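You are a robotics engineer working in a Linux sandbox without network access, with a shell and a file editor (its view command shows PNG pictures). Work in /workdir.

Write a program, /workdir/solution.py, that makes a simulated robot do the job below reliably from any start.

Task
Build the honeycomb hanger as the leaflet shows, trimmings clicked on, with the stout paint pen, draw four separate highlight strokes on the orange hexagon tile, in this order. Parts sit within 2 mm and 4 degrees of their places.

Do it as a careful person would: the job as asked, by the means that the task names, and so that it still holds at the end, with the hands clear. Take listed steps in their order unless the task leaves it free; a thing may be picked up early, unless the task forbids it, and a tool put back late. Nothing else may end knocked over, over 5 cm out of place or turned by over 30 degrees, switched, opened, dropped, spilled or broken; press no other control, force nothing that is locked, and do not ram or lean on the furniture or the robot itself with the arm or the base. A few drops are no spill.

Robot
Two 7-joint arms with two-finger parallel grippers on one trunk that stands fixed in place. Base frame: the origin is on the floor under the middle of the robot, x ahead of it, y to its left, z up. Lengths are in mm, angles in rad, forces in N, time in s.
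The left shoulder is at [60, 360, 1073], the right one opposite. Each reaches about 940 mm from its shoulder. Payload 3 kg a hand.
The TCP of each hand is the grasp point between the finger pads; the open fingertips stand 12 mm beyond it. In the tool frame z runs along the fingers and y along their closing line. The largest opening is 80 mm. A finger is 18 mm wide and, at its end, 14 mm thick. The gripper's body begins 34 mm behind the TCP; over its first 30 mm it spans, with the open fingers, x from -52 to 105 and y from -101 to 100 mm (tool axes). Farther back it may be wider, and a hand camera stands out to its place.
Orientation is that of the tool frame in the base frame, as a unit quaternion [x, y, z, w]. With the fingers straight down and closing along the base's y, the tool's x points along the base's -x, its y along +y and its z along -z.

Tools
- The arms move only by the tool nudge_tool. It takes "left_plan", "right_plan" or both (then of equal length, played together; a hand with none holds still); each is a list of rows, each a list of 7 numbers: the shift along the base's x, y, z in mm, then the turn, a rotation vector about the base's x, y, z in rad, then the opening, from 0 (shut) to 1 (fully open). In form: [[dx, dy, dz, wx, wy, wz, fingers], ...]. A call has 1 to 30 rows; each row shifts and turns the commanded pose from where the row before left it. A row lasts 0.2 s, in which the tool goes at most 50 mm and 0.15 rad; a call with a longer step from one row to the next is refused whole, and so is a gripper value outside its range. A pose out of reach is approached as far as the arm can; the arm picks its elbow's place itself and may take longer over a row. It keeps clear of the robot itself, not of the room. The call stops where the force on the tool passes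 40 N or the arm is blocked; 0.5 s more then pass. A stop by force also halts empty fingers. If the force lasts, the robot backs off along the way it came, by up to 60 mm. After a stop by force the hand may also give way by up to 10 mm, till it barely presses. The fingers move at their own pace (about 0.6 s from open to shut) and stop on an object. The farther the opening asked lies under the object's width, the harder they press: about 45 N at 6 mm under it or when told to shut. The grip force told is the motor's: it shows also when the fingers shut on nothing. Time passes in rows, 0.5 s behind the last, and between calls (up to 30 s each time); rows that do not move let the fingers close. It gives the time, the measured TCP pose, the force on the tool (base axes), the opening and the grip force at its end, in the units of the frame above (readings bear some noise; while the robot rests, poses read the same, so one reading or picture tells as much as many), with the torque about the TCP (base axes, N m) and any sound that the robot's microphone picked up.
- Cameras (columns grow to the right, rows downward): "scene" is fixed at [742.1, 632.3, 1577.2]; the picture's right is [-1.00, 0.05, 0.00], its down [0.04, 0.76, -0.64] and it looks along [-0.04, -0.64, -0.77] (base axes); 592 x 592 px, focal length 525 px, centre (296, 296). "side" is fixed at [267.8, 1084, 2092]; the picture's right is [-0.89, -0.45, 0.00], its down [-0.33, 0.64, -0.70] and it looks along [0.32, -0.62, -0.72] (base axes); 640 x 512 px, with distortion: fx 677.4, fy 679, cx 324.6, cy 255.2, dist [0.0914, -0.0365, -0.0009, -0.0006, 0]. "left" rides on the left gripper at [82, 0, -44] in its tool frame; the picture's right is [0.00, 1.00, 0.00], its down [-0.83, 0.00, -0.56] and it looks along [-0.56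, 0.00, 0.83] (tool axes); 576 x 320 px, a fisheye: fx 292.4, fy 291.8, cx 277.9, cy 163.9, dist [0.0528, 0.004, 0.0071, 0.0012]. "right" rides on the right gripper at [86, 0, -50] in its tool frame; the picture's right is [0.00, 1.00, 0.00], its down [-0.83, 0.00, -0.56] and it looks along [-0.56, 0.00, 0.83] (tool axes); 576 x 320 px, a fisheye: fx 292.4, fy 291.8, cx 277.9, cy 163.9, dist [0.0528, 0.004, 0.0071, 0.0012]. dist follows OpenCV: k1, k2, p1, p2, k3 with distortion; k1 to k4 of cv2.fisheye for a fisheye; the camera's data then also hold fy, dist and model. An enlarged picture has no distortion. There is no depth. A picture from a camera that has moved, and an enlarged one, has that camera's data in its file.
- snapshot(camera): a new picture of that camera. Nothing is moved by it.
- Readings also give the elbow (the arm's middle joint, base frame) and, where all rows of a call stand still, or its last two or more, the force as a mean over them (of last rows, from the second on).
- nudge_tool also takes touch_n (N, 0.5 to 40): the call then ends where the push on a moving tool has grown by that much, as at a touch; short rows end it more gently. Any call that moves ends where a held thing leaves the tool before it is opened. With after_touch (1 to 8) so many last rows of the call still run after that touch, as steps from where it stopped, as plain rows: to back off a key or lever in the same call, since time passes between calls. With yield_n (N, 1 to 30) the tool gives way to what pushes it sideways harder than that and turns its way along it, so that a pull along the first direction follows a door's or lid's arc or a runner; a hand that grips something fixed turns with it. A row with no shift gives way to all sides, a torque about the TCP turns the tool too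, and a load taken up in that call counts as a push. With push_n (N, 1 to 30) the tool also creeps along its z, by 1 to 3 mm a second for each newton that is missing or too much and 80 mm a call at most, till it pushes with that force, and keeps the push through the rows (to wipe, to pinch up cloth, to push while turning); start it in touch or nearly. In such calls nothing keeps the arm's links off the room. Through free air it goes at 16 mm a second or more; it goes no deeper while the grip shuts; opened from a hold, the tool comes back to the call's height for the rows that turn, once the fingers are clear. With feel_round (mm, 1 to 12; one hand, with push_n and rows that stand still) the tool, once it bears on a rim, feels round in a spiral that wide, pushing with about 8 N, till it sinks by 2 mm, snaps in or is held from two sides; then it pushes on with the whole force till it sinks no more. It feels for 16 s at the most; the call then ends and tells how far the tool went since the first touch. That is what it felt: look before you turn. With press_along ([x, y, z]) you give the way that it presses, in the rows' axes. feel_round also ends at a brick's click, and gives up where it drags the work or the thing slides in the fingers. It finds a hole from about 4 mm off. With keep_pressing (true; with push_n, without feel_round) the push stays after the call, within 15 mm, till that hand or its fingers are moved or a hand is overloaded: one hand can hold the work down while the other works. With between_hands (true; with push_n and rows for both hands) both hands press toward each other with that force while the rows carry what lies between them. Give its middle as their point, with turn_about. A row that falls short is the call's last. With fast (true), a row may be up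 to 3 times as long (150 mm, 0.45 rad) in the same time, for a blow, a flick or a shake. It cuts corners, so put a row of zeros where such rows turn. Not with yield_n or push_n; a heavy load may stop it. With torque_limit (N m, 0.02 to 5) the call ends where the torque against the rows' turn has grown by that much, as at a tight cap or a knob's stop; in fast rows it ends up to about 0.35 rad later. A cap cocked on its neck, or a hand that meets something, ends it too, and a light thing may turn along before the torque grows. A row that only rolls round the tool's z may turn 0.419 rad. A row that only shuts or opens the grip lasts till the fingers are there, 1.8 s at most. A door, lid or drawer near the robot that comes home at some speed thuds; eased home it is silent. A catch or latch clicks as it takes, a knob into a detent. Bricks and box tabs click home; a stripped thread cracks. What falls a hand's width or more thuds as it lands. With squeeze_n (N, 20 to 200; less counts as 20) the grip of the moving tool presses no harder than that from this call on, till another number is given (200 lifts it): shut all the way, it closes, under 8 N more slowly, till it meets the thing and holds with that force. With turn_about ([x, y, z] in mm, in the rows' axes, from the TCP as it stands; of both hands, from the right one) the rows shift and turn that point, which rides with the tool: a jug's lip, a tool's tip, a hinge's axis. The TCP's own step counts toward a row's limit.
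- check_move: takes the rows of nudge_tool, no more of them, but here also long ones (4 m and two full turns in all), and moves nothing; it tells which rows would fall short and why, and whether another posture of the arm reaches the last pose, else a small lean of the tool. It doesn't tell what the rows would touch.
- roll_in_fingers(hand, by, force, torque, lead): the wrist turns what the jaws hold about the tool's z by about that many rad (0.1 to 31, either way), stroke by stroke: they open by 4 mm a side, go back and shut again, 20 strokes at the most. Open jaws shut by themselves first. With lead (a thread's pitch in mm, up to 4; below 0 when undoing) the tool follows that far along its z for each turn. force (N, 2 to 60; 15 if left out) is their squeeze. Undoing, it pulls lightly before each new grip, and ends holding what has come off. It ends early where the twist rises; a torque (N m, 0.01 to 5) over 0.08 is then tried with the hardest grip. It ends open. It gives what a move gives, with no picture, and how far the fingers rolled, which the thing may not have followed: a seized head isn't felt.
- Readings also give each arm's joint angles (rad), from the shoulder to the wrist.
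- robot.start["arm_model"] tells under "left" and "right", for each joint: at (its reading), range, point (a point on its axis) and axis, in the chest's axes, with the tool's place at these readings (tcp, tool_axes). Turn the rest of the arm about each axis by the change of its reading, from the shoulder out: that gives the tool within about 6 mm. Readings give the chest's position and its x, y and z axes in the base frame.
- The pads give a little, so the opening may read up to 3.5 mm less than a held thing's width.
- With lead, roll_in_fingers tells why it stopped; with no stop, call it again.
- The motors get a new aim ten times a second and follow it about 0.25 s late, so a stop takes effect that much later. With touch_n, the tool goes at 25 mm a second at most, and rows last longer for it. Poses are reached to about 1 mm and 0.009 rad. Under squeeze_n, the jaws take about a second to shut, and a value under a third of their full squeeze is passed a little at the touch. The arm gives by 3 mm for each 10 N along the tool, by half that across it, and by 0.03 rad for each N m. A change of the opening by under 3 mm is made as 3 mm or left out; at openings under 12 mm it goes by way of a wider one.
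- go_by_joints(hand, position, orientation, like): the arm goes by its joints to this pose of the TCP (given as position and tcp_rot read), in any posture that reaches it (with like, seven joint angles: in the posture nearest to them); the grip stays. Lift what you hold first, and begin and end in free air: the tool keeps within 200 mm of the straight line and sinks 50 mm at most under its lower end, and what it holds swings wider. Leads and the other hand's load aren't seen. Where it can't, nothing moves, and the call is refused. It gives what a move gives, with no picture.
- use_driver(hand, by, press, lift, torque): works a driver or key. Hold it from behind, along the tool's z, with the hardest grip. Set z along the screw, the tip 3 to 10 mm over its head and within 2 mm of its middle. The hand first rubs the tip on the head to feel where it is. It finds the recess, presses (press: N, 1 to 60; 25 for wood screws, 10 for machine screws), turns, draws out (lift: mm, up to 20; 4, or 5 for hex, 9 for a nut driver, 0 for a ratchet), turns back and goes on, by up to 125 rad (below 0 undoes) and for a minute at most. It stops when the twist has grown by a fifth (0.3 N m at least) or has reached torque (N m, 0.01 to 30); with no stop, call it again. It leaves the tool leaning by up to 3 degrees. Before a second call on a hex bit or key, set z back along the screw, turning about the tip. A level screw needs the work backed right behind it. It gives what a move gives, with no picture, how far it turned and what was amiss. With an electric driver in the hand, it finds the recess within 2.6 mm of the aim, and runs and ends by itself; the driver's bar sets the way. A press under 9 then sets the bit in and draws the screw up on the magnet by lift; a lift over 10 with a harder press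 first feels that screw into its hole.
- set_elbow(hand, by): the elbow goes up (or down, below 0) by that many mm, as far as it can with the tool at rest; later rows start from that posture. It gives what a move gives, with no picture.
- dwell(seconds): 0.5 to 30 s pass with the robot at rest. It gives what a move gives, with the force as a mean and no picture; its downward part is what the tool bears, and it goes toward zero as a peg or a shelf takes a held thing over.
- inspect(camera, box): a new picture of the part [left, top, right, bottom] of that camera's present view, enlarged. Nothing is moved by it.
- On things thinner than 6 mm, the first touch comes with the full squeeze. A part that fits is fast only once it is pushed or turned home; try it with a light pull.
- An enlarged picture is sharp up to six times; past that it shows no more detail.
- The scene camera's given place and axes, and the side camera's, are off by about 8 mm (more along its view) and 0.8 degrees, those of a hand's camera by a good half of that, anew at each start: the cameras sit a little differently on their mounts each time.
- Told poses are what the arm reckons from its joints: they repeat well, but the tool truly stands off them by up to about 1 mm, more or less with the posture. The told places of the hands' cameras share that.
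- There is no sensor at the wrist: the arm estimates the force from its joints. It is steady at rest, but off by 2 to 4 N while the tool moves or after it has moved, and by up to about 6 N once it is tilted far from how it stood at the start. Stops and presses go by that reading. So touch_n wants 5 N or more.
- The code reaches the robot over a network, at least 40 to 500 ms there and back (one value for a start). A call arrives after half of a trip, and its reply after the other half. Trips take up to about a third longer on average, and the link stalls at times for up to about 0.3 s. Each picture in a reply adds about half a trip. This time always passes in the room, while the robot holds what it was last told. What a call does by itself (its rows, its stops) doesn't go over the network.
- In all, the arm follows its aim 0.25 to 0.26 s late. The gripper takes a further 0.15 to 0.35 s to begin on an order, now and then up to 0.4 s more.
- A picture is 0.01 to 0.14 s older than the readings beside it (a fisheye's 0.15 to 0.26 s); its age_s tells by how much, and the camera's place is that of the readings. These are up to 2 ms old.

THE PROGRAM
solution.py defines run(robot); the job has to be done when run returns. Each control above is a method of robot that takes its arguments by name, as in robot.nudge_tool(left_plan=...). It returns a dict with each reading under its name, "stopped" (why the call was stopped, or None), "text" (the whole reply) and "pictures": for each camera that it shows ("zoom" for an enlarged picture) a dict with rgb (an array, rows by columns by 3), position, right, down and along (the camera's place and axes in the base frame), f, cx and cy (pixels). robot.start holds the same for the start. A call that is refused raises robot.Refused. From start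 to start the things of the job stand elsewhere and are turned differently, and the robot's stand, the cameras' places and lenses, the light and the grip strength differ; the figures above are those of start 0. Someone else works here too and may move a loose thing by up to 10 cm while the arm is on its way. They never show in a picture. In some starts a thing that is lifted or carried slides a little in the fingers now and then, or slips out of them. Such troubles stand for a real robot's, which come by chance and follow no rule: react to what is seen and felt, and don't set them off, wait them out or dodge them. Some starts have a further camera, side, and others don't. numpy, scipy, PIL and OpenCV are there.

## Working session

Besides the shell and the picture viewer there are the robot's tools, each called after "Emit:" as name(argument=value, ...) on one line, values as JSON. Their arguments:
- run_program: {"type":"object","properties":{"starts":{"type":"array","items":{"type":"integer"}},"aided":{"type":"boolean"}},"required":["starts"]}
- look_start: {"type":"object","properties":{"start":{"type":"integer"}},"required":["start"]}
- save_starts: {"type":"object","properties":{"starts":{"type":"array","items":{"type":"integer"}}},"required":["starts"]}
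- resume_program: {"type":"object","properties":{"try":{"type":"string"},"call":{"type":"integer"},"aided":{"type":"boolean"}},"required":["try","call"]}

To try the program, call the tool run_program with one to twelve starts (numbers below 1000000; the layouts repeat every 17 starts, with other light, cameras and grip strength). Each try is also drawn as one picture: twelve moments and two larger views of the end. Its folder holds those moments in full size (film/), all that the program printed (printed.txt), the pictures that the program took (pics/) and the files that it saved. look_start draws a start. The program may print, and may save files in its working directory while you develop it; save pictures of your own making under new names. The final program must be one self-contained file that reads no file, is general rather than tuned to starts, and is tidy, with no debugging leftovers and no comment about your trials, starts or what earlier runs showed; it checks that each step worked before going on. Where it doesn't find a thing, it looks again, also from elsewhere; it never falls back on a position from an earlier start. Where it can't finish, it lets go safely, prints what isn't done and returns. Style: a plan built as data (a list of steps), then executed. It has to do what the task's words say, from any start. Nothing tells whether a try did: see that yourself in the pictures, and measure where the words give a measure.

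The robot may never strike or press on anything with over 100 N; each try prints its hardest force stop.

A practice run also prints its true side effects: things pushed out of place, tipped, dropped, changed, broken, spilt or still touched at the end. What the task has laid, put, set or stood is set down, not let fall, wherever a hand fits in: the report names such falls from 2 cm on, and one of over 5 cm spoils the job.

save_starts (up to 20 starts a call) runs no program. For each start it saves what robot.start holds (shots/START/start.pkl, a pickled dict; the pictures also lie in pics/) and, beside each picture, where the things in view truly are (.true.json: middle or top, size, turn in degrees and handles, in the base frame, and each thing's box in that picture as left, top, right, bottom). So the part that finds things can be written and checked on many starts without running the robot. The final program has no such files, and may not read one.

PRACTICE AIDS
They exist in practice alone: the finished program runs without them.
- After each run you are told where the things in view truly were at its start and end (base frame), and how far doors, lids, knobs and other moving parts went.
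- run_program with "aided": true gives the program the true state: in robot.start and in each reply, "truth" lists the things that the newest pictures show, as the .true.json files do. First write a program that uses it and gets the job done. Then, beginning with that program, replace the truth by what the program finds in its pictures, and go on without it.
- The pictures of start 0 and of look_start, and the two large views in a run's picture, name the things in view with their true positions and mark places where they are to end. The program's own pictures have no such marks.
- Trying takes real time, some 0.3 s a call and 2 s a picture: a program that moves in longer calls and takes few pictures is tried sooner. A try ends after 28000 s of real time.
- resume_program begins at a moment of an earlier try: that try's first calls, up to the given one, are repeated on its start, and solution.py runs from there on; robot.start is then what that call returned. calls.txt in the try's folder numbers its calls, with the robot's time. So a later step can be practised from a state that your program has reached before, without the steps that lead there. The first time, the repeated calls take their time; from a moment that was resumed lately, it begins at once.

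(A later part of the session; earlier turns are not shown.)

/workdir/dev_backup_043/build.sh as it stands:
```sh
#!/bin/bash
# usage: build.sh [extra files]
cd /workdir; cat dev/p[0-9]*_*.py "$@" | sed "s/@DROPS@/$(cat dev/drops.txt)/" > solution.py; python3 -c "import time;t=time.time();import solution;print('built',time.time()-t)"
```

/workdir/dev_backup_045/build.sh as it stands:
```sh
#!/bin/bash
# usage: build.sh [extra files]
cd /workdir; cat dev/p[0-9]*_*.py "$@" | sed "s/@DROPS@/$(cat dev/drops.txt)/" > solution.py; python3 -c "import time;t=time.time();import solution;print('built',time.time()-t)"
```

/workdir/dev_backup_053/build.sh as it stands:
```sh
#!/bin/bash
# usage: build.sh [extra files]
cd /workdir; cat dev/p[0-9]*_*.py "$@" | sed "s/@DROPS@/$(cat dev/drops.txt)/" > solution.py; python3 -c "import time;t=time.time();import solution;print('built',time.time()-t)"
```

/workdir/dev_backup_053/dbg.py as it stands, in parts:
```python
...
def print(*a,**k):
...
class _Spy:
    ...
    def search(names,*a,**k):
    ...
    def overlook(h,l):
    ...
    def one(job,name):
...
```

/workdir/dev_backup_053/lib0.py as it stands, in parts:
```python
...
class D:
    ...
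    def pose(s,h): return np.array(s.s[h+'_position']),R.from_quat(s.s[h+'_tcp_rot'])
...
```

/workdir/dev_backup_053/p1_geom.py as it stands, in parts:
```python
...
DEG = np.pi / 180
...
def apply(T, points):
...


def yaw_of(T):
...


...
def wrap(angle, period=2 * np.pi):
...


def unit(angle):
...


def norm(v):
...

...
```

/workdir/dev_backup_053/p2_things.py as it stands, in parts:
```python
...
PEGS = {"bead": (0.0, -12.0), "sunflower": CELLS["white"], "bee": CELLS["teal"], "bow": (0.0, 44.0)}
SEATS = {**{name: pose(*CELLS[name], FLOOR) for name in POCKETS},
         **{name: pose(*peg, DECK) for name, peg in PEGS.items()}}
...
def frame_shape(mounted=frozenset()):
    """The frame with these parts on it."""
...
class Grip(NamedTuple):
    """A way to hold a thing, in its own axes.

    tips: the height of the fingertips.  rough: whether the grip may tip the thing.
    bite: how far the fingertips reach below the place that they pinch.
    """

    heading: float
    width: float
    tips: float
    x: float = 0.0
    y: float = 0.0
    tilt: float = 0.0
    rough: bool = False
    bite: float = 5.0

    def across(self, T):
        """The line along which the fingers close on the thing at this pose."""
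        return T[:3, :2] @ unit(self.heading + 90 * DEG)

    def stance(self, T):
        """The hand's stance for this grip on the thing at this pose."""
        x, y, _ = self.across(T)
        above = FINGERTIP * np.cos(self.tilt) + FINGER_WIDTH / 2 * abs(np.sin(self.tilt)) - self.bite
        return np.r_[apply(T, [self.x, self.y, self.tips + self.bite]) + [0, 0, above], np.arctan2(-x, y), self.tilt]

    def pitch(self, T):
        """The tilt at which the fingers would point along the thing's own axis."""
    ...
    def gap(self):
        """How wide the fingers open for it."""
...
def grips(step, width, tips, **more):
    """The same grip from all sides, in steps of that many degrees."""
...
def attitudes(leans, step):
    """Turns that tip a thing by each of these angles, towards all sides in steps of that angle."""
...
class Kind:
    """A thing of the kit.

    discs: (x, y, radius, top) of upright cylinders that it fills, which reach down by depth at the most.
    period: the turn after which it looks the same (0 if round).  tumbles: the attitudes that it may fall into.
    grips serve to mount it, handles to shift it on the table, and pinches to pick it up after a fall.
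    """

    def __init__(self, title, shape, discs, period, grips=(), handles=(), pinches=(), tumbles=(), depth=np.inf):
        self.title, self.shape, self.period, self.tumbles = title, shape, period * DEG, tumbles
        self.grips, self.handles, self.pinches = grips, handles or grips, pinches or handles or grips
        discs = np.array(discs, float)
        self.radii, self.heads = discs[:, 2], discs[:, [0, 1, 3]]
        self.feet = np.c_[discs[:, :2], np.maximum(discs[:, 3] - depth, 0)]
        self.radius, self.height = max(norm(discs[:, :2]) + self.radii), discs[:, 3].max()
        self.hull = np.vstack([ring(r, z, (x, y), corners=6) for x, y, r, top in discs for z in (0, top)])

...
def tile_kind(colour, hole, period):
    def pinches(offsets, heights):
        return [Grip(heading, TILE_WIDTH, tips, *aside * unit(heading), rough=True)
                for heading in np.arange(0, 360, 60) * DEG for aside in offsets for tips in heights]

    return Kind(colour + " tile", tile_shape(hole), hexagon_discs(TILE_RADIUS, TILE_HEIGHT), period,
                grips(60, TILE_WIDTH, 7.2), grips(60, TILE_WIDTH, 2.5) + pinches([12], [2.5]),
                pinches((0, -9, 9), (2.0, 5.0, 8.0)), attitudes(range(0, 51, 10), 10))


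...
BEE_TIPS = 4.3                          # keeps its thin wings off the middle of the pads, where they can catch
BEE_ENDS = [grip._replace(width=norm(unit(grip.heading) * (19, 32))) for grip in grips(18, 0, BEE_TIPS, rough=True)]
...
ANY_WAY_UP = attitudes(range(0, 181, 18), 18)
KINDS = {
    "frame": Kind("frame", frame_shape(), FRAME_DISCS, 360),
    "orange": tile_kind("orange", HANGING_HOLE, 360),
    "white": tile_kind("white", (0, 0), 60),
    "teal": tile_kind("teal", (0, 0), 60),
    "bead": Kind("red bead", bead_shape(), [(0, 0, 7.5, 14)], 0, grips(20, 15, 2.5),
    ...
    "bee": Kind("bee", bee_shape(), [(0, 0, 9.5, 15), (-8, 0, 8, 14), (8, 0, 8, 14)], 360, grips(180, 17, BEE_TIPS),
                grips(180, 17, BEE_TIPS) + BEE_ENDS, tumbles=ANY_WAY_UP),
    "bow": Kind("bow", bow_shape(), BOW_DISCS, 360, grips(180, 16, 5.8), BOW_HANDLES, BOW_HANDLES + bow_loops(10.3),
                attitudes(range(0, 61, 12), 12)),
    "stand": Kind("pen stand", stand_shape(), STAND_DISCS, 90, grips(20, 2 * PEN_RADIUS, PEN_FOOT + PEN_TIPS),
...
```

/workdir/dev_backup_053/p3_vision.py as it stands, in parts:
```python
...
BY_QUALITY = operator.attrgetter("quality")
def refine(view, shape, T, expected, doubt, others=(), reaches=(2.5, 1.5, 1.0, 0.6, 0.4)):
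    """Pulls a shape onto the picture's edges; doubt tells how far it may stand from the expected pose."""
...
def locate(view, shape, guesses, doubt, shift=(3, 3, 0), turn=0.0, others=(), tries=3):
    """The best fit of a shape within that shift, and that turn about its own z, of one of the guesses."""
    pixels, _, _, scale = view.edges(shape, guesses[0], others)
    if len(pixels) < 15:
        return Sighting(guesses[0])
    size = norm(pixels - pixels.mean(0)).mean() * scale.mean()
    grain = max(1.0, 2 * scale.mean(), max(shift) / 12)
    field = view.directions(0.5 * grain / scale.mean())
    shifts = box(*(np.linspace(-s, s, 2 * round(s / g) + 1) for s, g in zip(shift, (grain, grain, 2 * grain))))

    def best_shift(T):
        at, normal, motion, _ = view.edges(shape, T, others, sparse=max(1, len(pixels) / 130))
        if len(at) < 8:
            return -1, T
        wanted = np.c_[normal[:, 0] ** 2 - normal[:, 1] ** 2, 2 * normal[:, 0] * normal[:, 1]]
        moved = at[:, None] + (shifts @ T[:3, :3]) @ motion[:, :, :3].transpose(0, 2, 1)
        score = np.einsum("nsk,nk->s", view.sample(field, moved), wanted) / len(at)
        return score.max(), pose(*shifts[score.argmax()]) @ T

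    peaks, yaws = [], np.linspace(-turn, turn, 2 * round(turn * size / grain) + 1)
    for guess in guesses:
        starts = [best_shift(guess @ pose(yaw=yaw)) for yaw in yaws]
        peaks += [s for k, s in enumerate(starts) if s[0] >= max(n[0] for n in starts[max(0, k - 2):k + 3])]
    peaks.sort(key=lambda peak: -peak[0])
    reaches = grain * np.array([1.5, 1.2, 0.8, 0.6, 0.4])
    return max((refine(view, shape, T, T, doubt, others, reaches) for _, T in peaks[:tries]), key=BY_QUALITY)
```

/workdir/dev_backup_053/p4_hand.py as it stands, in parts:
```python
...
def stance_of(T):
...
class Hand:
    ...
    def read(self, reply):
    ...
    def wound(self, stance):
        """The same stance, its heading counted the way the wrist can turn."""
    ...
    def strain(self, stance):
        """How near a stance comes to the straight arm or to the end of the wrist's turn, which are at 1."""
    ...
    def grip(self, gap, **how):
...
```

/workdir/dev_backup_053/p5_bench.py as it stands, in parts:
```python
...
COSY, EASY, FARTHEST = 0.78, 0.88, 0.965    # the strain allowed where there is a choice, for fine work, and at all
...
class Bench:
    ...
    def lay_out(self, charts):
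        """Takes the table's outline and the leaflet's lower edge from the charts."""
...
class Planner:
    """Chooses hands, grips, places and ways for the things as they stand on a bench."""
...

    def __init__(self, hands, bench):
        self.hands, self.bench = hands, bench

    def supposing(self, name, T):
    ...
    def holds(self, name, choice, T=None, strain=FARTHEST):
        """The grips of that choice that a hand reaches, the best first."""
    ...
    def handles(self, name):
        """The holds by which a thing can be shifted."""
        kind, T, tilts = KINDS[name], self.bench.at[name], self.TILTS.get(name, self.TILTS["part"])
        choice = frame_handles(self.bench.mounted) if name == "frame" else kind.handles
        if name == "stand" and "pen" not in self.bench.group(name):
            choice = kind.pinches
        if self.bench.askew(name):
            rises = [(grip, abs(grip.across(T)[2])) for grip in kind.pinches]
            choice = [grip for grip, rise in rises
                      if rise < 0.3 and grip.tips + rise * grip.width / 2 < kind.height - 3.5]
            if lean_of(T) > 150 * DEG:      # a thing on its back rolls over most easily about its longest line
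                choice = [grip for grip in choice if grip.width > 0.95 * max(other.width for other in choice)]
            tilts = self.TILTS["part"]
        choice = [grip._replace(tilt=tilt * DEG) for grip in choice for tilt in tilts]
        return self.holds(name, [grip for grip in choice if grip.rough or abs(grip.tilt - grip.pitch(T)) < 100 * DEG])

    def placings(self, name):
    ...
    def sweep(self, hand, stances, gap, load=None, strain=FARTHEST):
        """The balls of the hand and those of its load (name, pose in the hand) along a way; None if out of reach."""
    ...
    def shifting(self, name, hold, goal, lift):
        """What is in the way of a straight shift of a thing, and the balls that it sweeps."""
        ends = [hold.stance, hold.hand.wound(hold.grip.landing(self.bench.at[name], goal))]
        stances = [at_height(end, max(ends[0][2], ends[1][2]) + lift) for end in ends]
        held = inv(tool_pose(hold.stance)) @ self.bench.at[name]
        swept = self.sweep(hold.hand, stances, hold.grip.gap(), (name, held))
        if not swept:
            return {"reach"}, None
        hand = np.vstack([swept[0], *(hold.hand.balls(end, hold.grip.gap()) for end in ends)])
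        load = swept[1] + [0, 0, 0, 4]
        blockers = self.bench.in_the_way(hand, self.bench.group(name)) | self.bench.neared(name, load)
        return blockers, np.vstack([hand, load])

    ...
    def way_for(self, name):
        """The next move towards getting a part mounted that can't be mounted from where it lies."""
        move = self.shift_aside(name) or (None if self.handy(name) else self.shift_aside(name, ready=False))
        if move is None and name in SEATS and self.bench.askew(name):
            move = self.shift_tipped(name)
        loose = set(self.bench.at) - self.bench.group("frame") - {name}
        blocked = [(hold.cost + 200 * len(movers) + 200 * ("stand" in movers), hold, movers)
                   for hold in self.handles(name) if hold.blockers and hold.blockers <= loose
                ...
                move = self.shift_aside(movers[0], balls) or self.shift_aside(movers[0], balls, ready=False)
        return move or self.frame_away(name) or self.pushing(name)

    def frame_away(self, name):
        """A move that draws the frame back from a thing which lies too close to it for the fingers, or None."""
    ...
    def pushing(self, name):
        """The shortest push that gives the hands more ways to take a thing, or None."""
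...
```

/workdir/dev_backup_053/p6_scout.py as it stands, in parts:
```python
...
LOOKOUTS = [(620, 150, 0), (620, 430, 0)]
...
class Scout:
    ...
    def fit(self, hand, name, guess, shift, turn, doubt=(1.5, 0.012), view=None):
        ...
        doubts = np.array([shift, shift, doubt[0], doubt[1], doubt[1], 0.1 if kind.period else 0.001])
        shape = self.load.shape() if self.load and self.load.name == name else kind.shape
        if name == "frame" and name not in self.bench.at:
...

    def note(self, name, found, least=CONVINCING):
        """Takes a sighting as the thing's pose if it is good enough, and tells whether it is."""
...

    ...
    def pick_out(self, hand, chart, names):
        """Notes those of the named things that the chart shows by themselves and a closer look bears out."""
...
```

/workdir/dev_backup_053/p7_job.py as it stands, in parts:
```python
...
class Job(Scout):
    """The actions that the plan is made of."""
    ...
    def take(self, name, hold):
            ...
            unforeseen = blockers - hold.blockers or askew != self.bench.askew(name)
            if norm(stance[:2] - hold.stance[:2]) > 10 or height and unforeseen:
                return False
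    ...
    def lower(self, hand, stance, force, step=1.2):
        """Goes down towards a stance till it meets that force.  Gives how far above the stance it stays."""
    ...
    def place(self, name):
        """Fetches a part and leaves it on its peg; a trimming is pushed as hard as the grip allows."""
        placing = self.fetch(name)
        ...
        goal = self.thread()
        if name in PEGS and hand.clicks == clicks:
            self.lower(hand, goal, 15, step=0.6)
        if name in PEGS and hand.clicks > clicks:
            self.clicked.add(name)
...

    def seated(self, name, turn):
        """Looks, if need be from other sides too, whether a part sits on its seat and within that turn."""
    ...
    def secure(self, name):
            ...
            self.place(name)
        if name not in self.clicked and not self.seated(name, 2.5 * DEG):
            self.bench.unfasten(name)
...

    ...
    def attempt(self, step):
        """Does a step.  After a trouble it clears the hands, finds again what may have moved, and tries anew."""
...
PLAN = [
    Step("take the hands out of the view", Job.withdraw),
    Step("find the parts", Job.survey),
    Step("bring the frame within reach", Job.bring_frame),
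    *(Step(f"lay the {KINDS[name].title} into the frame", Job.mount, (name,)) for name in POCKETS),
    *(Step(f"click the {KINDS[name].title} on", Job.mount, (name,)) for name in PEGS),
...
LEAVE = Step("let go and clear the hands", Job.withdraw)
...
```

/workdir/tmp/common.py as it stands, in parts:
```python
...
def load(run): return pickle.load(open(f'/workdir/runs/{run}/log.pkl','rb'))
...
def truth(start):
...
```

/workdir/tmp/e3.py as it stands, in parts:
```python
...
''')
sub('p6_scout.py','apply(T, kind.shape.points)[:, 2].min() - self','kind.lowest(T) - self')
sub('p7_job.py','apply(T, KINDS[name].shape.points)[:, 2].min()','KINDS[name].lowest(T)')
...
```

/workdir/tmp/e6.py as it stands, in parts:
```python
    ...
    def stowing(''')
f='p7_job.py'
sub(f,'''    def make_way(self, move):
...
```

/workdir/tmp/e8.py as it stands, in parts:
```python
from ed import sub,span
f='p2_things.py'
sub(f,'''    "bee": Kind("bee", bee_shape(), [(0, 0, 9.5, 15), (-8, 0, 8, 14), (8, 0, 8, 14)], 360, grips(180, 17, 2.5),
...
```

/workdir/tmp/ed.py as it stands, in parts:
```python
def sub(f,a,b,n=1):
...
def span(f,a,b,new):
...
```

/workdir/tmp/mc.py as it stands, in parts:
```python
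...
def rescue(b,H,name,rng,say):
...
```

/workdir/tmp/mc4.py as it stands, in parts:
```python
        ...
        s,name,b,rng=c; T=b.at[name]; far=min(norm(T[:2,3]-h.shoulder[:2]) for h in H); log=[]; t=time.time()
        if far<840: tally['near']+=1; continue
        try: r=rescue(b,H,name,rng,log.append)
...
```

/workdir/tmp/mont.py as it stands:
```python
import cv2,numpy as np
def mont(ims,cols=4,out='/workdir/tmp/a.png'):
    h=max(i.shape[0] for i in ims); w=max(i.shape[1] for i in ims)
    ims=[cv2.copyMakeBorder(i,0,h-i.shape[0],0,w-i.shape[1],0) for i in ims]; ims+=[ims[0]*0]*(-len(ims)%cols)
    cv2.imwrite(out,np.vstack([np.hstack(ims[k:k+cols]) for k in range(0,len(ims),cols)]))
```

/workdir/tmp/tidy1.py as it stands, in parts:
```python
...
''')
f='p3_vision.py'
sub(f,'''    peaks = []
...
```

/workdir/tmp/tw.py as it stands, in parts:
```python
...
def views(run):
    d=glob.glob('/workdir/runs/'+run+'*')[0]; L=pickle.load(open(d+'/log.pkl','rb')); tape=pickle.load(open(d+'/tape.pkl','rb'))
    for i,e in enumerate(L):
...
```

```bash
cd /workdir/tmp; cat > tw2.py <<'E'
from tw import *
ALT={'bow':[180],'bee':[180],'orange':[60,120,180,240,300],'frame':[180]}
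out=collections.defaultdict(list)
for d in sorted(glob.glob('/workdir/runs/0[345]*'))[int(sys.argv[1])::2]:
    run=os.path.basename(d)
    if not os.path.exists(d+'/tape.pkl') or run<'034': continue
    try:
      for i,e,mk in views(run):
        n=e['name']
        if n not in ALT or e.get('quality',0)<.6 or e['args'][0]<=10: continue
        v=mk(); shape=KINDS[n].shape
        others=[(KINDS[o].shape,T) for o,T in e['at'].items() if o!=n and norm(T[:2,3]-e['pose'][:2,3])<220]
        doubt=e['args'][2] if len(e['args'])>2 else (1.5,.012)
        db=np.array([14,14,doubt[0],doubt[1],doubt[1],.1])
        q=[refine(v,shape,T,T,db,others,(1,.6,.4)).quality for a in [0]+ALT[n] for T in [e['pose']@pose(yaw=a*DEG)]]
        out[n].append((round(q[0]-max(q[1:]),3),round(q[0],2),round(e['quality'],2),run,i,e['tag']))
    except Exception as x: print(run,repr(x))
for k,v in sorted(out.items()):
    a=np.array([x[:3] for x in v]); print(k,len(v),'diff',np.percentile(a[:,0],[0,5,50,100]).round(3))
    for x in sorted(v)[:4]: print('    ',x)
E
(python3 tw2.py 0 > t0.txt & python3 tw2.py 1 > t1.txt; wait); cat t0.txt t1.txt
```

```text
bee 154 diff [0.202 0.349 0.408 0.51 ]
     (np.float64(0.202), np.float64(0.91), np.float64(0.91), '054_start2019', 73, 'picture<sight<take')
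     (np.float64(0.202), np.float64(0.91), np.float64(0.91), '055_start2019', 73, 'picture<sight<take')
     (np.float64(0.281), np.float64(0.96), np.float64(0.96), '054_start2019', 76, 'picture<sight<take')
     (np.float64(0.281), np.float64(0.96), np.float64(0.96), '055_start2019', 76, 'picture<sight<take')
bow 123 diff [0.107 0.161 0.202 0.265]
     (np.float64(0.107), np.float64(0.89), np.float64(0.89), '041_start3', 90, 'picture<sight<take')
     (np.float64(0.145), np.float64(0.74), np.float64(0.74), '047_start3001', 50, 'picture<sight<sight_upright')
     (np.float64(0.154), np.float64(0.74), np.float64(0.75), '047_start3001', 7, 'picture<sight<sight_upright')
     (np.float64(0.155), np.float64(0.82), np.float64(0.83), '034_start51', 74, 'picture<sight<shift')
frame 178 diff [-0.025  0.178  0.218  0.363]
     (np.float64(-0.025), np.float64(0.9), np.float64(0.88), '051_start3005', 110, 'picture<sight<push')
     (np.float64(0.048), np.float64(0.43), np.float64(0.68), '041_start3', 134, 'picture<sight<sight_upright')
     (np.float64(0.082), np.float64(0.63), np.float64(0.84), '051_start3003', 63, 'picture<sight<sight_upright')
     (np.float64(0.082), np.float64(0.63), np.float64(0.87), '052_start3005', 63, 'picture<sight<sight_upright')
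orange 125 diff [-0.011  0.051  0.071  0.094]
     (np.float64(-0.011), np.float64(0.85), np.float64(0.99), '048_start3009', 60, 'picture<sight<take')
     (np.float64(0.034), np.float64(0.92), np.float64(0.99), '049_start3000', 3, 'picture<sight<sight_upright')
     (np.float64(0.046), np.float64(0.92), np.float64(0.98), '037_start66', 3, 'picture<sight<sight_upright')
     (np.float64(0.048), np.float64(0.94), np.float64(0.97), '046_start2003', 3, 'picture<sight<sight_upright')
bee 174 diff [0.091 0.268 0.413 0.491]
     (np.float64(0.091), np.float64(0.89), np.float64(0.89), '040_start5', 10, 'picture<sight<take')
     (np.float64(0.1), np.float64(0.87), np.float64(0.87), '051_start3004', 76, 'picture<sight<take')
     (np.float64(0.11), np.float64(0.9), np.float64(0.91), '040_start5', 16, 'picture<sight<take')
     (np.float64(0.121), np.float64(0.74), np.float64(0.76), '040_start5', 25, 'picture<sight<take')
bow 149 diff [0.08  0.16  0.21  0.267]
     (np.float64(0.08), np.float64(0.89), np.float64(0.89), '041_start6', 97, 'picture<sight<take')
     (np.float64(0.141), np.float64(0.76), np.float64(0.77), '047_start3000', 54, 'picture<sight<sight_upright')
     (np.float64(0.146), np.float64(0.73), np.float64(0.74), '035_start60', 7, 'picture<sight<sight_upright')
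     (np.float64(0.155), np.float64(0.76), np.float64(0.76), '043_start78', 7, 'picture<sight<sight_upright')
frame 190 diff [0.065 0.181 0.221 0.353]
     (np.float64(0.065), np.float64(0.64), np.float64(0.91), '051_start3002', 58, 'picture<sight<sight_upright')
     (np.float64(0.074), np.float64(0.63), np.float64(0.83), '052_start3003', 80, 'picture<sight<sight_upright')
     (np.float64(0.079), np.float64(0.66), np.float64(0.87), '052_start3006', 64, 'picture<sight<sight_upright')
     (np.float64(0.097), np.float64(0.75), np.float64(0.81), '048_start3014', 103, 'picture<sight<sight_upright')
orange 120 diff [-0.085  0.04   0.068  0.088]
     (np.float64(-0.085), np.float64(0.76), np.float64(0.87), '047_start3004', 3, 'picture<sight<sight_upright')
     (np.float64(-0.014), np.float64(0.9), np.float64(0.92), '048_start3012', 28, 'picture<sight<take')
     (np.float64(0.02), np.float64(0.92), np.float64(0.94), '035_start62', 3, 'picture<sight<sight_upright')
     (np.float64(0.023), np.float64(0.87), np.float64(0.89), '047_start3002', 22, 'picture<sight<take')
```

Emit:
save_starts(starts=[2022])

```text
shots/2022: start.pkl, pics/000_scene.true.json, pics/000_right.true.json, pics/000_left.true.json, pics/000_side.true.json
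```

```bash
cd /workdir/tmp; sed -i 's/db=np.array(\[14,14,doubt\[0\],doubt\[1\],doubt\[1\],.1\])/db=np.full(6,1e-4)/; s/others,(1,.6,.4))/others,(0.8,))/; s/round(q\[0\]-max(q\[1:\]),3),round(q\[0\],2),round(e\[.quality.\],2)/float(round(q[0]-max(q[1:]),3)),float(round(q[0],2)),float(round(e["quality"],2))/' tw2.py; (python3 tw2.py 0 > t0.txt & python3 tw2.py 1 > t1.txt; wait); cat t0.txt t1.txt
```

```text
bee 154 diff [0.231 0.369 0.444 0.516]
     (0.231, 0.91, 0.91, '054_start2019', 73, 'picture<sight<take')
     (0.231, 0.91, 0.91, '055_start2019', 73, 'picture<sight<take')
     (0.298, 0.96, 0.96, '054_start2019', 76, 'picture<sight<take')
     (0.298, 0.96, 0.96, '055_start2019', 76, 'picture<sight<take')
bow 123 diff [0.101 0.16  0.2   0.249]
     (0.101, 0.88, 0.89, '041_start3', 90, 'picture<sight<take')
     (0.141, 0.74, 0.75, '047_start3001', 7, 'picture<sight<sight_upright')
     (0.145, 0.76, 0.77, '043_start79', 84, 'picture<sight<shift')
     (0.148, 0.74, 0.74, '047_start3001', 50, 'picture<sight<sight_upright')
frame 178 diff [-0.024  0.182  0.22   0.361]
     (-0.024, 0.88, 0.88, '051_start3005', 110, 'picture<sight<push')
     (0.011, 0.41, 0.68, '041_start3', 134, 'picture<sight<sight_upright')
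     (0.076, 0.63, 0.87, '052_start3005', 63, 'picture<sight<sight_upright')
     (0.084, 0.64, 0.84, '051_start3003', 63, 'picture<sight<sight_upright')
orange 125 diff [0.046 0.058 0.071 0.097]
     (0.046, 0.9, 0.93, '048_start3009', 45, 'picture<sight<sight_upright')
     (0.054, 0.95, 0.96, '052_start3005', 3, 'picture<sight<sight_upright')
     (0.054, 0.98, 0.99, '048_start3007', 29, 'picture<sight<take')
     (0.057, 0.95, 0.96, '054_start2019', 3, 'picture<sight<sight_upright')
bee 174 diff [0.084 0.289 0.444 0.503]
     (0.084, 0.87, 0.89, '040_start5', 10, 'picture<sight<take')
     (0.087, 0.89, 0.87, '051_start3004', 76, 'picture<sight<take')
     (0.09, 0.87, 0.91, '040_start5', 16, 'picture<sight<take')
     (0.109, 0.73, 0.76, '040_start5', 25, 'picture<sight<take')
bow 149 diff [0.088 0.162 0.209 0.256]
     (0.088, 0.88, 0.89, '041_start6', 97, 'picture<sight<take')
     (0.136, 0.87, 0.88, '034_start52', 90, 'picture<sight<take')
     (0.148, 0.74, 0.74, '035_start60', 7, 'picture<sight<sight_upright')
     (0.154, 0.75, 0.75, '035_start62', 8, 'picture<sight<sight_upright')
frame 190 diff [0.068 0.182 0.222 0.352]
     (0.068, 0.64, 0.91, '051_start3002', 58, 'picture<sight<sight_upright')
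     (0.079, 0.64, 0.83, '052_start3003', 80, 'picture<sight<sight_upright')
     (0.086, 0.73, 0.81, '048_start3014', 103, 'picture<sight<sight_upright')
     (0.091, 0.66, 0.87, '052_start3006', 64, 'picture<sight<sight_upright')
orange 120 diff [-0.088  0.054  0.071  0.094]
     (-0.088, 0.85, 0.87, '047_start3004', 3, 'picture<sight<sight_upright')
     (0.048, 0.99, 0.99, '054_start2017', 26, 'picture<sight<take')
     (0.051, 0.9, 0.9, '047_start3002', 3, 'picture<sight<sight_upright')
     (0.054, 0.94, 0.95, '034_start56', 3, 'picture<sight<sight_upright')
```

```bash
cd /workdir; grep -n " orange q" runs/047_start3004/debug.txt | cut -c1-200 | head; cd tmp; cat > ow.py <<'E'
# all full-turn fits of the surveys against the truth
from common import *
import collections
c=collections.Counter()
for d in sorted(glob.glob('/workdir/runs/0[345]*')):
    if not os.path.exists(d+'/log.pkl') or os.path.basename(d)<'031': continue
    s=int(d.split('start')[1]); tr=truth(s)
    for i,e in enumerate(pickle.load(open(d+'/log.pkl','rb'))[:16]):
        n=e.get('name')
        if n in('orange','bee','bow','frame') and e.get('quality',0)>.6 and 'sight_upright' in e['tag'] and norm(e['pose'][:2,3]-tr[n][:2,3])<15:
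            m=abs(wrap(yaw_of(e['pose'])-yaw_of(tr[n])))/DEG; c[n]+=1
            if m>8: print(d,i,n,m,e['quality'])
print(c)
E
python3 ow.py
```

```text
5:#7 L3 sight<sight_upright<pick_out l orange q0.87 n0 [824.3 304.7 741.2] yaw154.1 lean0.2 d7.4 err(fwd,left,up) [1.27 0.7  1.18] 60.1 0.6s
141:#138 L45 sight<sight_upright<pick_out l orange q0.85 n0 [823.9 303.9 741. ] yaw94.0 lean0.2 d8.8 err(fwd,left,up) [ 0.87 -0.14  0.96] 0.0 0.7s
181:#179 L63 sight<take<fetch l orange q0.97 n0 [823.3 304.8 740.6] yaw93.9 lean0.1 d1.2 err(fwd,left,up) [-0.13  0.86  0.58] -0.1 0.1s
184:#182 L64 sight<take<fetch l orange q0.95 n0 [822.8 304.7 740.8] yaw94.0 lean0.4 d0.5 err(fwd,left,up) [-0.51  0.54  0.78] -0.0 0.2s
186:#184 L65 measure_load<take_up<_slide_up l orange q0.91 n0 [822.7 304.8 741. ] yaw93.8 lean0.4 d0.2 err(fwd,left,up) [-0.61  0.64  0.97] -0.2 0.1s
188:#186 L66 measure_load<line_up<thread l orange q0.96 n0 [662.1 -54.1 777.3] yaw-4.4 lean0.2 d0.7 err(fwd,left,up) [0.08 0.14 0.33] -0.4 0.1s
196:#193 L68 measure_load<line_up<thread l orange q0.97 n0 [662.6 -54.8 778.3] yaw-4.2 lean0.4 d0.2 err(fwd,left,up) [-0.53  0.37  1.27] -0.2 0.1s
206:#202 L71 seated<mount<attempt l orange q1.00 n0 [662.7 -54.2 747. ] yaw-4.5 lean0.2 d0.8 err(fwd,left,up) [-1.03  0.08  1.04] -0.5 0.1s
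524:#504 L165 view_tile<wrapped<draw r orange q0.99 n0 [664.3 -54.5 745.9] yaw-3.6 lean0.6 d0.9 err(fwd,left,up) [ 0.42  0.7  -0.12] 0.4 0.1s
535:#514 L168 view_tile<wrapped<draw r orange q1.00 n0 [664.9 -54.3 746. ] yaw-3.7 lean0.6 d1.0 err(fwd,left,up) [ 0.65  0.14 -0.01] 0.3 0.1s
/workdir/runs/047_start3004 3 orange 60.13821491725827 0.8660968660968661
Counter({'frame': 81, 'orange': 81, 'bee': 81, 'bow': 81})
```

```bash
cd /workdir/tmp; sed -e "s/ or e\['args'\]\[0\]<=10: continue/ or e['args'][0]>10: continue/; s/,'frame':\[180\]//" -e "s/v=mk(); shape=KINDS\[n\].shape/v=mk(); shape=bow_shape(round(e['gap']+1,1)\/16) if n=='bow' and 'measure_load' in e['tag'] and e['gap']<13 else KINDS[n].shape/" tw2.py > tw3.py; (python3 tw3.py 0 > t0.txt & python3 tw3.py 1 > t1.txt; wait); cat t0.txt t1.txt
```

```text
bee 257 diff [0.243 0.293 0.4   0.518]
     (0.243, 0.97, 0.97, '054_start2019', 74, 'picture<sight<take')
     (0.243, 0.97, 0.97, '055_start2019', 74, 'picture<sight<take')
     (0.244, 0.9, 0.91, '054_start2019', 77, 'picture<sight<take')
     (0.244, 0.9, 0.91, '055_start2019', 77, 'picture<sight<take')
bow 217 diff [0.005 0.032 0.094 0.229]
     (0.005, 0.85, 0.88, '043_start72', 76, 'picture<measure_load<line_up')
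     (0.006, 0.85, 0.87, '043_start74', 84, 'picture<measure_load<line_up')
     (0.009, 0.87, 0.88, '042_start3', 96, 'picture<measure_load<line_up')
     (0.018, 0.89, 0.9, '034_start51', 76, 'picture<sight<take')
orange 374 diff [0.028 0.053 0.09  0.146]
     (0.028, 0.97, 0.96, '048_start3009', 61, 'picture<sight<take')
     (0.031, 0.94, 0.96, '034_start53', 20, 'picture<sight<take')
     (0.031, 0.96, 0.96, '048_start3015', 61, 'picture<sight<take')
     (0.037, 0.97, 0.98, '043_start74', 23, 'picture<sight<take')
bee 261 diff [0.033 0.262 0.391 0.529]
     (0.033, 0.91, 0.94, '040_start5', 17, 'picture<sight<take')
     (0.042, 0.93, 0.96, '040_start5', 11, 'picture<sight<take')
     (0.05, 0.92, 0.98, '040_start5', 14, 'picture<sight<take')
     (0.103, 0.64, 0.68, '040_start5', 26, 'picture<sight<take')
bow 226 diff [0.014 0.032 0.102 0.21 ]
     (0.014, 0.85, 0.86, '034_start52', 96, 'picture<measure_load<line_up')
     (0.018, 0.85, 0.88, '041_start6', 103, 'picture<measure_load<line_up')
     (0.021, 0.87, 0.88, '043_start73', 88, 'picture<measure_load<line_up')
     (0.022, 0.85, 0.86, '038_start2', 120, 'picture<measure_load<line_up')
orange 380 diff [0.034 0.054 0.088 0.134]
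     (0.034, 0.97, 0.97, '042_start6', 27, 'picture<sight<take')
     (0.035, 0.88, 0.96, '044_start1012', 92, 'picture<view_tile<wrapped')
     (0.037, 0.97, 0.98, '041_start6', 23, 'picture<sight<take')
     (0.046, 0.99, 0.98, '054_start2017', 27, 'picture<sight<take')
```

```bash
cd /workdir/tmp; cat > e60.py <<'E'
from ed import *
# look-alikes
sub('p2_things.py','''    period: the turn after which it looks the same (0 if round).  tumbles: the attitudes that it may fall into.
''','''    period: the turn after which it looks the same (0 if round); alike: the turn after which it nearly does.
    tumbles: the attitudes that it may fall into.
''')
sub('p2_things.py','''    def __init__(self, title, shape, discs, period, grips=(), handles=(), pinches=(), tumbles=(), depth=np.inf):
        self.title, self.shape, self.period, self.tumbles = title, shape, period * DEG, tumbles
''','''    def __init__(self, title, shape, discs, period, grips=(), handles=(), pinches=(), tumbles=(), depth=np.inf,
                 alike=360):
        self.title, self.shape, self.period, self.tumbles = title, shape, period * DEG, tumbles
        self.look_alikes = [pose(yaw=turn * DEG) for turn in range(alike, period, alike)]
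''')
sub('p2_things.py','attitudes(range(0, 51, 10), 10))','attitudes(range(0, 51, 10), 10), alike=60)')
sub('p2_things.py','grips(180, 17, BEE_TIPS) + BEE_ENDS, tumbles=ANY_WAY_UP),','grips(180, 17, BEE_TIPS) + BEE_ENDS, tumbles=ANY_WAY_UP, alike=180),')
sub('p2_things.py','attitudes(range(0, 61, 12), 12)),','attitudes(range(0, 61, 12), 12), alike=180),')
span('p3_vision.py','    return max((refine(view, shape, T, T, doubt, others, reaches)',None,'''    return max((refine(view, shape, T, T, doubt, others, reaches) for _, T in peaks[:tries]), key=BY_QUALITY)


def right_way_round(view, shape, found, look_alikes, others):
    """A fit can settle on a pose that only looks much like the true one.  Gives the one that agrees best."""

    def unmoved(T):
        return refine(view, shape, T, T, np.full(6, 1e-4), others, reaches=(0.8,))

    rival = max((unmoved(found.pose @ turn) for turn in look_alikes), key=BY_QUALITY, default=None)
    return rival if rival and rival.quality > unmoved(found.pose).quality + 0.025 else found
''')
span('p6_scout.py','        shape = self.load.shape() if self.load and','    def note(','''        carried = self.load and self.load.name == name
        shape = self.load.shape() if carried else kind.shape
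        if name == "frame" and name not in self.bench.at:
            shape = frame_shape(frozenset(self.bench.mounted))
        found = locate(view, shape, [guess], doubts, (shift, shift, doubt[0] * (doubt[0] > 2)), turn, others)
        return found if carried else right_way_round(view, shape, found, kind.look_alikes, others)

''')
sub('p7_job.py','''            if norm(stance[:2] - hold.stance[:2]) > 10 or height and unforeseen:''','''            moved = norm(stance[:2] - hold.stance[:2]) > 10 or abs(stance[3] - hold.stance[3]) > 30 * DEG
            if moved or height and unforeseen:''')
# no push in the fingers
sub('p7_job.py','''        """Fetches a part and leaves it on its peg; a trimming is pushed as hard as the grip allows."""''','''        """Fetches a part and leaves it on its peg.  Pushed harder, a trimming could turn in the fingers and click."""''')
sub('p7_job.py','''        if name in PEGS and hand.clicks == clicks:
            self.lower(hand, goal, 15, step=0.6)
''','')
sub('p7_job.py','not self.seated(name, 2.5 * DEG)','not self.seated(name, 2.2 * DEG)')
E
python3 e60.py; cd ..; grep -n "FARTHEST" dev/p*.py
```

```text
dev/p5_bench.py:6:COSY, EASY, FARTHEST = 0.78, 0.88, 0.965    # the strain allowed where there is a choice, for fine work, and at all
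dev/p5_bench.py:159:    def holds(self, name, choice, T=None, strain=FARTHEST):
dev/p5_bench.py:204:    def sweep(self, hand, stances, gap, load=None, strain=FARTHEST):
dev/p5_bench.py:234:            swept = self.sweep(hand, way, gap, load, max(FARTHEST, hand.strain(start), hand.strain(goal)))
dev/p5_bench.py:286:            able = [hold for hold in holds[:60] if hold.hand.strain(hold.grip.landing(T, goal)) < FARTHEST
dev/p5_bench.py:401:    def stowing(self, hand, tilt, strain=FARTHEST):
```

```bash
cd /workdir/tmp; cat > e61.py <<'E'
from ed import *
sub('p2_things.py','''    bite: how far the fingertips reach below the place that they pinch.
''','''    bite: how far the fingertips reach below the place that they pinch.  short: how far they stay short of it.
''')
sub('p2_things.py','''    bite: float = 5.0
''','''    bite: float = 5.0
    short: float = 0.0
''')
sub('p2_things.py','''        return np.r_[apply(T, [self.x, self.y, self.tips + self.bite]) + [0, 0, above], np.arctan2(-x, y), self.tilt]
''','''        heading = np.arctan2(-x, y)
        aside = np.r_[-self.short * np.sign(self.tilt) * unit(heading), above]
        return np.r_[apply(T, [self.x, self.y, self.tips + self.bite]) + aside, heading, self.tilt]
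''')
sub('p5_bench.py','''COSY, EASY, FARTHEST = 0.78, 0.88, 0.965    # the strain allowed where there is a choice, for fine work, and at all
''','''COSY, EASY = 0.78, 0.88                     # the strain allowed where there is a choice, and for fine work
FARTHEST, UTMOST = 0.965, 0.995             # that for coarse work, and for a thing that can't be got otherwise
''')
sub('p5_bench.py','''    def __init__(self, hands, bench):
        self.hands, self.bench = hands, bench
''','''    def __init__(self, hands, bench, remote=None):
        self.hands, self.bench = hands, bench
        self.remote = remote    # a thing that may be pinched by its near edge with the arm all but straight
''')
sub('p5_bench.py','''        return self.holds(name, [grip for grip in choice if grip.rough or abs(grip.tilt - grip.pitch(T)) < 100 * DEG])
''','''        choice = [grip for grip in choice if grip.rough or abs(grip.tilt - grip.pitch(T)) < 100 * DEG]
        if name != self.remote:
            return self.holds(name, choice)
        by_edge = [grip._replace(short=0.3 * kind.radius, rough=True) for grip in choice if grip.tilt]
        return self.holds(name, choice + by_edge, strain=UTMOST)
''')
sub('p5_bench.py','''        swept = self.sweep(hold.hand, stances, hold.grip.gap(), (name, held))
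''','''        strain = max(FARTHEST, hold.hand.strain(hold.stance))
        swept = self.sweep(hold.hand, stances, hold.grip.gap(), (name, held), strain)
''')
sub('p5_bench.py','''        return move or self.frame_away(name) or self.pushing(name)
''','''        if move or self.remote:
            return move
        return self.frame_away(name) or self.pushing(name) or Planner(self.hands, self.bench, name).way_for(name)
''')
E
python3 e61.py; python3 c22.py | tail -2 | cut -c1-400; cat >> c22.py <<'E'
print(rescue(b,H,'bow',np.random.default_rng(0),print))
E
python3 c22.py | tail -6 | cut -c1-300; sed -i 's/if far<840/if not 878<far<925/' mc4.py; (python3 mc4.py 0 500 > m4a.txt &  python3 mc4.py 500 500 > m4b.txt; wait); cat m4a.txt m4b.txt | sed 's/  */ /g' | awk '{for(i=1;i<=NF;i++) if($i=="far") print $(i+1), $0}' | sort -n | cut -d' ' -f2-
```

```text
         1.00000000e+00]]), lift=0)
[array([  60.044,  359.976, 1073.   ]), array([  59.756, -360.024, 1073.   ])]
       [ 0.00000000e+00,  0.00000000e+00,  0.00000000e+00,
         1.00000000e+00]]), lift=0)
[array([  60.044,  359.976, 1073.   ]), array([  59.756, -360.024, 1073.   ])]
    stand[r h58 t0 lift0] (787,-292)->(702,-403) turn 0 lean 0 z 8
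    bow[r h-165 t-29 ROUGH lift0] (932,-226)->(810,-300) turn 0 lean 0 z 8
2
186 L 0 bead [919. 177.] far 878 leaflet 123 -> 1 0s
287 L 15 bee [939. 318.] far 879 leaflet 66 -> 1 0s
113 L 4 orange [941. 370.] far 881 leaflet 2 -> 1 38s
711 L 5 bead [921. 171.] far 881 leaflet 79 -> 1 22s
105 L 4 sunflower [871. -12.] far 882 leaflet 96 -> 2 PUSH 6s
988 L 0 bead [919. 159.] far 882 leaflet 118 -> 1 22s
510 L 4 sunflower [871. -9.] far 883 leaflet 95 -> 2 PUSH 5s
716 L 6 bee [941. 284.] far 884 leaflet 16 -> 1 25s
683 L 16 bow [ 941. -263.] far 886 leaflet 64 -> 2 52s
153 L 11 bow [ 911. -104.] far 888 leaflet 71 -> 1 24s
767 L 6 bee [948. 303.] far 889 leaflet 9 -> 1 26s
554 L 11 bow [ 918. -123.] far 890 leaflet 65 -> 1 26s
860 L 15 bee [949. 312.] far 890 leaflet 55 -> 1 23s
195 L 4 orange [949. 282.] far 892 leaflet 0 -> stuck 31s
110 L 10 bow [879. -3.] far 893 leaflet 110 -> 1 1s
121 L 4 sunflower [ 919. -113.] far 893 leaflet 54 -> 2 48s
41 L 11 bow [912. -90.] far 893 leaflet 69 -> 1 24s
268 L 11 bow [ 931. -150.] far 896 leaflet 53 -> 1 23s
624 L 4 orange [960. 344.] far 899 leaflet -14 -> stuck 36s
562 L 4 sunflower [918. -84.] far 901 leaflet 53 -> stuck 19s
349 L 13 teal [ 945. -183.] far 902 leaflet -47 -> 2 25s
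383 L 4 orange [965. 361.] far 905 leaflet -20 -> stuck 19s
56 L 6 bee [966. 405.] far 907 leaflet -15 -> stuck 23s
179 L 16 bow [ 934. -109.] far 909 leaflet 56 -> stuck 19s
22 L 13 teal [933. -98.] far 911 leaflet -25 -> stuck 9s
205 L 9 bow [ 967. -261.] far 912 leaflet -34 -> 1 24s
316 L 0 bow [ 969. -287.] far 912 leaflet -65 -> 1 22s
458 L 4 sunflower [915. -42.] far 912 leaflet 53 -> stuck 18s
452 L 10 bow [907. 16.] far 913 leaflet 87 -> 1 26s
373 L 9 bow [ 971. -282.] far 914 leaflet -38 -> 1 19s
494 L 9 bow [ 972. -299.] far 914 leaflet -39 -> stuck 30s
912 L 9 bow [ 964. -226.] far 914 leaflet -31 -> 1 18s
613 L 6 bee [973. 302.] far 915 leaflet -16 -> stuck 21s
218 L 9 bow [ 975. -282.] far 918 leaflet -42 -> stuck 22s
413 L 4 orange [983. 338.] far 923 leaflet -37 -> stuck 10s
```

```bash
cd /workdir; cat > dev/x_far.py <<'E'

def _far(spy):
    now = spy.r.start; spy.start = _pk.load(open('/workdir/shots/2022/start.pkl','rb')); job = Job(spy)
    for h in job.hands: h.read(now); h.aim = h.tool; h.stance = h.wound(stance_of(h.tool))
    job.bench.mounted = set(SEATS) - {'bow'}; job.clicked = set(PEGS) - {'bow'}; charts = []
    for hand, lookout in itertools.product(job.hands, LOOKOUTS):
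        charts.append(job.overlook(hand, lookout)); job.pick_out(hand, charts[-1], {'frame','stand','bow'} - set(job.bench.at))
    job.bench.lay_out(charts); job.search({'frame','stand','bow'} - set(job.bench.at))
    job.stand_trail.append(pose(707,-206,740,yaw_of(job.bench.at['stand'])))
    left = list(itertools.dropwhile(job.attempt, PLAN[9:])); job.attempt(LEAVE); print('left', [s.text for s in left])
_run = _far
E
echo "" > dev/resume.txt; dev/build.sh dev/dbg.py dev/x_far.py; tail -4 runs/053_start2022/calls.txt
```

```text
built 0.6776559352874756
195 385.8 s nudge_tool
196 385.9 s inspect
197 387.8 s inspect
198 405.4 s nudge_tool
```

Emit:
resume_program(try="053_start2022", call=198, aided=true)

```text
start 2022: the program ran to its end; ended at 708 s after 61 calls; force stops 0; side effects: none; picture: runs/057_start2022/film.png
truly, at the start (base frame, mm): honeycomb frame middle [771.0, 68.0, 753.0], turned 2.0 degrees; teal hexagon tile middle [784.0, -407.0, 747.0], turned 106.0 degrees; orange hexagon tile middle [820.0, 255.0, 747.0], turned -13.0 degrees; white hexagon tile middle [649.0, 259.0, 747.0], turned -110.0 degrees; red bead middle [743.0, 229.0, 747.0], turned -46.0 degrees; small sunflower middle [738.0, -101.0, 747.0], turned 85.0 degrees; gingham bow middle [896.0, -174.0, 748.0], turned 124.0 degrees; resin bee middle [687.0, -95.0, 747.0], turned 79.0 degrees; stout paint pen middle [707.0, -205.0, 811.0], turned -82.0 degrees; pen stand middle [707.0, -206.0, 763.0], turned -82.0 degrees
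truly, at the end (base frame, mm): honeycomb frame middle [665.0, 37.0, 753.0], turned 1.0 degrees; teal hexagon tile middle [606.0, 17.0, 753.0], turned 121.0 degrees; orange hexagon tile middle [666.0, -15.0, 753.0], turned 1.0 degrees; white hexagon tile middle [724.0, 20.0, 753.0], turned -119.0 degrees; red bead middle [666.0, 7.0, 767.0], turned -44.0 degrees; small sunflower middle [724.0, 20.0, 768.0], turned 109.0 degrees; gingham bow middle [966.0, -244.0, 748.0], turned 74.0 degrees; resin bee middle [606.0, 17.0, 768.0], turned 1.0 degrees; stout paint pen middle [704.0, -391.0, 812.0], turned -81.0 degrees; pen stand middle [703.0, -391.0, 763.0], turned -96.0 degrees
@39 click the bow on: the fingers did not close on the bow
@47 click the bow on: the bow could not be taken
@50 click the bow on: the bow could not be taken
@53 click the bow on: the bow could not be taken
@56 click the bow on: the bow could not be taken
@60 click the bow on: the bow could not be taken
@61 left ['click the bow on', 'draw stroke 1', 'draw stroke 2', 'draw stroke 3', 'draw stroke 4', 'put the pen back', 'put the pen stand back']
```

```bash
cd /workdir; sed -n '22,62p' runs/057_start2022/debug.txt | cut -c1-260
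```

```text
#28 t462 grip<let_go<shift r 5r  -> [ 698.6 -397.7  854.1] [53.6  0.1] gap 29.0 0 F [ 0.3  1.6 -0.6]  
#29 t463 let_go<shift<_logged_shift r 6r  -> [ 698.8 -398.1  919.2] [53.6  0.1] gap 29.0 0 F [-0.3 -0.1 -0.7]  
#30 L13 sight<shift<_logged_shift r stand q0.96 n0 [ 705.  -389.9  740.9] yaw-6.2 lean0.5 d11.2 err(fwd,left,up) [ 2.1  -0.93  0.93] -0.2 0.4s
   MOVE bow right heading177 Grip(heading=1.2566370614359172, width=63, tips=5.8, x=0.0, y=0.0, tilt=-0.6457718232379019, rough=True, bite=5.0, short=np.float64(12.43498844375277)) lift0 -> [ 785.   -225.    741.35]
#31 t492 travel<take<shift r 22r  -> [ 920.1 -226.9  825.3] [177.  -36.8] gap 75.4 0 F [ 0.9  1.3 -0.6]  
#32 L14 sight<take<shift r bow q0.92 n0 [ 932.8 -225.8  739.7] yaw104.9 lean0.6 d1.2 err(fwd,left,up) [-0.12 -0.21 -0.3 ] -0.1 0.2s
#33 t493 take<shift<_logged_shift r 1r  -> [ 920.8 -226.1  793.4] [176.9 -37.3] gap 75.4 0 F [ 0.2  1.7 -0.3]  
#34 t494 take<shift<_logged_shift r 1r  -> [ 920.  -224.   786.9] [177.  -36.8] gap 75.4 0 F [-0.3  1.3 -0.8]  
#35 t496 take<shift<_logged_shift r 8r {'touch_n': 10} -> [ 920.8 -226.   760.6] [177.  -36.8] gap 75.4 0 F [0.9 0.4 0.7]  
#36 L15 sight<take<shift r bow q0.92 n0 [ 933.4 -225.5  740.5] yaw104.9 lean0.6 d1.0 err(fwd,left,up) [-0.69 -0.56  0.46] -0.1 0.2s
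#37 t499 grip<take<shift r 5r  -> [ 920.5 -225.3  761.1] [176.7 -36.9] gap 0.0 27 F [1.  0.8 0.9]  
#38 t501 grip<let_go<take r 5r  -> [ 920.5 -225.3  761.1] [176.7 -36.9] gap 75.8 0 F [1.  0.8 0.6]  
#39 t503 let_go<take<shift r 6r  -> [ 920.6 -225.3  826.7] [176.7 -36.9] gap 75.8 0 F [ 0.2  0.9 -0.4]  
click the bow on: the fingers did not close on the bow
#40 t505 clear_hands<attempt<_far r 6r  -> [ 921.  -226.1  915.5] [176.7 -37.1] gap 75.8 0 F [ 0.5  1.4 -0.5]  
   MOVE bow right heading195 Grip(heading=1.5707963267948966, width=63, tips=5.8, x=0.0, y=0.0, tilt=-0.6457718232379019, rough=True, bite=5.0, short=np.float64(12.43498844375277)) lift0 -> [ 785.   -225.    741.35]
#41 t530 travel<take<shift r 8r  -> [ 920.9 -229.5  825.3] [-165.   -37.1] gap 75.8 0 F [ 0.7  2.5 -0.9]  
#42 L16 sight<take<shift r bow q0.27 n0 [ 946.4 -240.3  740.7] yaw91.2 lean0.1 d19.7 err(fwd,left,up) [ 7.96 -2.59  0.65] 17.2 0.3s
#43 t532 travel<overlook<search r 3r  -> [ 921.4 -229.7  915. ] [-165.  -37.] gap 75.8 0 F [ 2.   1.3 -1.4]  
#44 t538 travel<overlook<search r 30r  -> [ 621.7 -151.2 1089.9] [ 0.2 -0.1] gap 79.7 0 F [-0.4  0.6  0.1]  
#46 L18 sight<sight_upright<pick_out r bow q0.38 n0 [ 955.  -237.1  740.3] yaw68.0 lean0.4 d11.6 err(fwd,left,up) [0.27 3.71 0.34] -6.0 0.4s
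#47 L19 FALLEN pick_out_stray<search<find_again r bow at [ 948. -233.  741.] mid [ 956.7 -237.4  748.7] yaw74 lean0 true ([966.0, -244.0, 748.0], 74.0, 0, [740.0, 756.0]) 22.1s
click the bow on: the bow could not be taken
#48 t573 travel<overlook<search r 10r  -> [ 619.9 -430.  1091.6] [-0.1  0. ] gap 79.7 0 F [-0.5  0.5  0.5]  
#50 L21 FALLEN pick_out_stray<search<attempt r bow at [ 959. -235.  741.] mid [ 955.1 -238.2  750.8] yaw74 lean0 true ([966.0, -244.0, 748.0], 74.0, 0, [740.0, 756.0]) 23.7s
click the bow on: the bow could not be taken
#51 t606 travel<overlook<search r 8r  -> [ 720.1 -259.5 1091.5] [-0.2 -0. ] gap 79.7 0 F [-1.1 -0.2  0.4]  
#53 L23 FALLEN pick_out_stray<search<attempt r bow at [ 972. -231.  741.] mid [ 957.1 -237.6  748.3] yaw74 lean0 true ([966.0, -244.0, 748.0], 74.0, 0, [740.0, 756.0]) 23.8s
click the bow on: the bow could not be taken
#54 t639 travel<overlook<search r 8r  -> [ 559.8 -290.4 1091.7] [0.3 0.3] gap 79.7 0 F [-0.5  0.8  0.7]  
#56 L25 FALLEN pick_out_stray<search<attempt r bow at [ 959. -236.  741.] mid [ 957.5 -236.9  750.5] yaw74 lean0 true ([966.0, -244.0, 748.0], 74.0, 0, [740.0, 756.0]) 24.0s
click the bow on: the bow could not be taken
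#57 t672 park<travel<overlook r 8r  -> [ 450.4 -399.7 1051.7] [-0.1 -0.1] gap 79.7 0 F [-0.5  0.6  0.8]  
#58 t674 travel<overlook<search l 10r  -> [ 619.7  150.3 1090.7] [-0.1 -0. ] gap 79.9 0 F [-0.5  0.3  0.6]  
#60 L27 FALLEN pick_out_stray<search<attempt l bow at [ 956. -253.  741.] mid [ 954.9 -243.1  748.6] yaw74 lean0 true ([966.0, -244.0, 748.0], 74.0, 0, [740.0, 756.0]) 27.9s
click the bow on: the bow could not be taken
#61 t708 park<withdraw<attempt l 10r  -> [ 449.6  400.  1051.7] [-0.2  0.1] gap 79.9 0 F [ 0.5 -1.1  0.8]  
left ['click the bow on', 'draw stroke 1', 'draw stroke 2', 'draw stroke 3', 'draw stroke 4', 'put the pen back', 'put the pen stand back']
```

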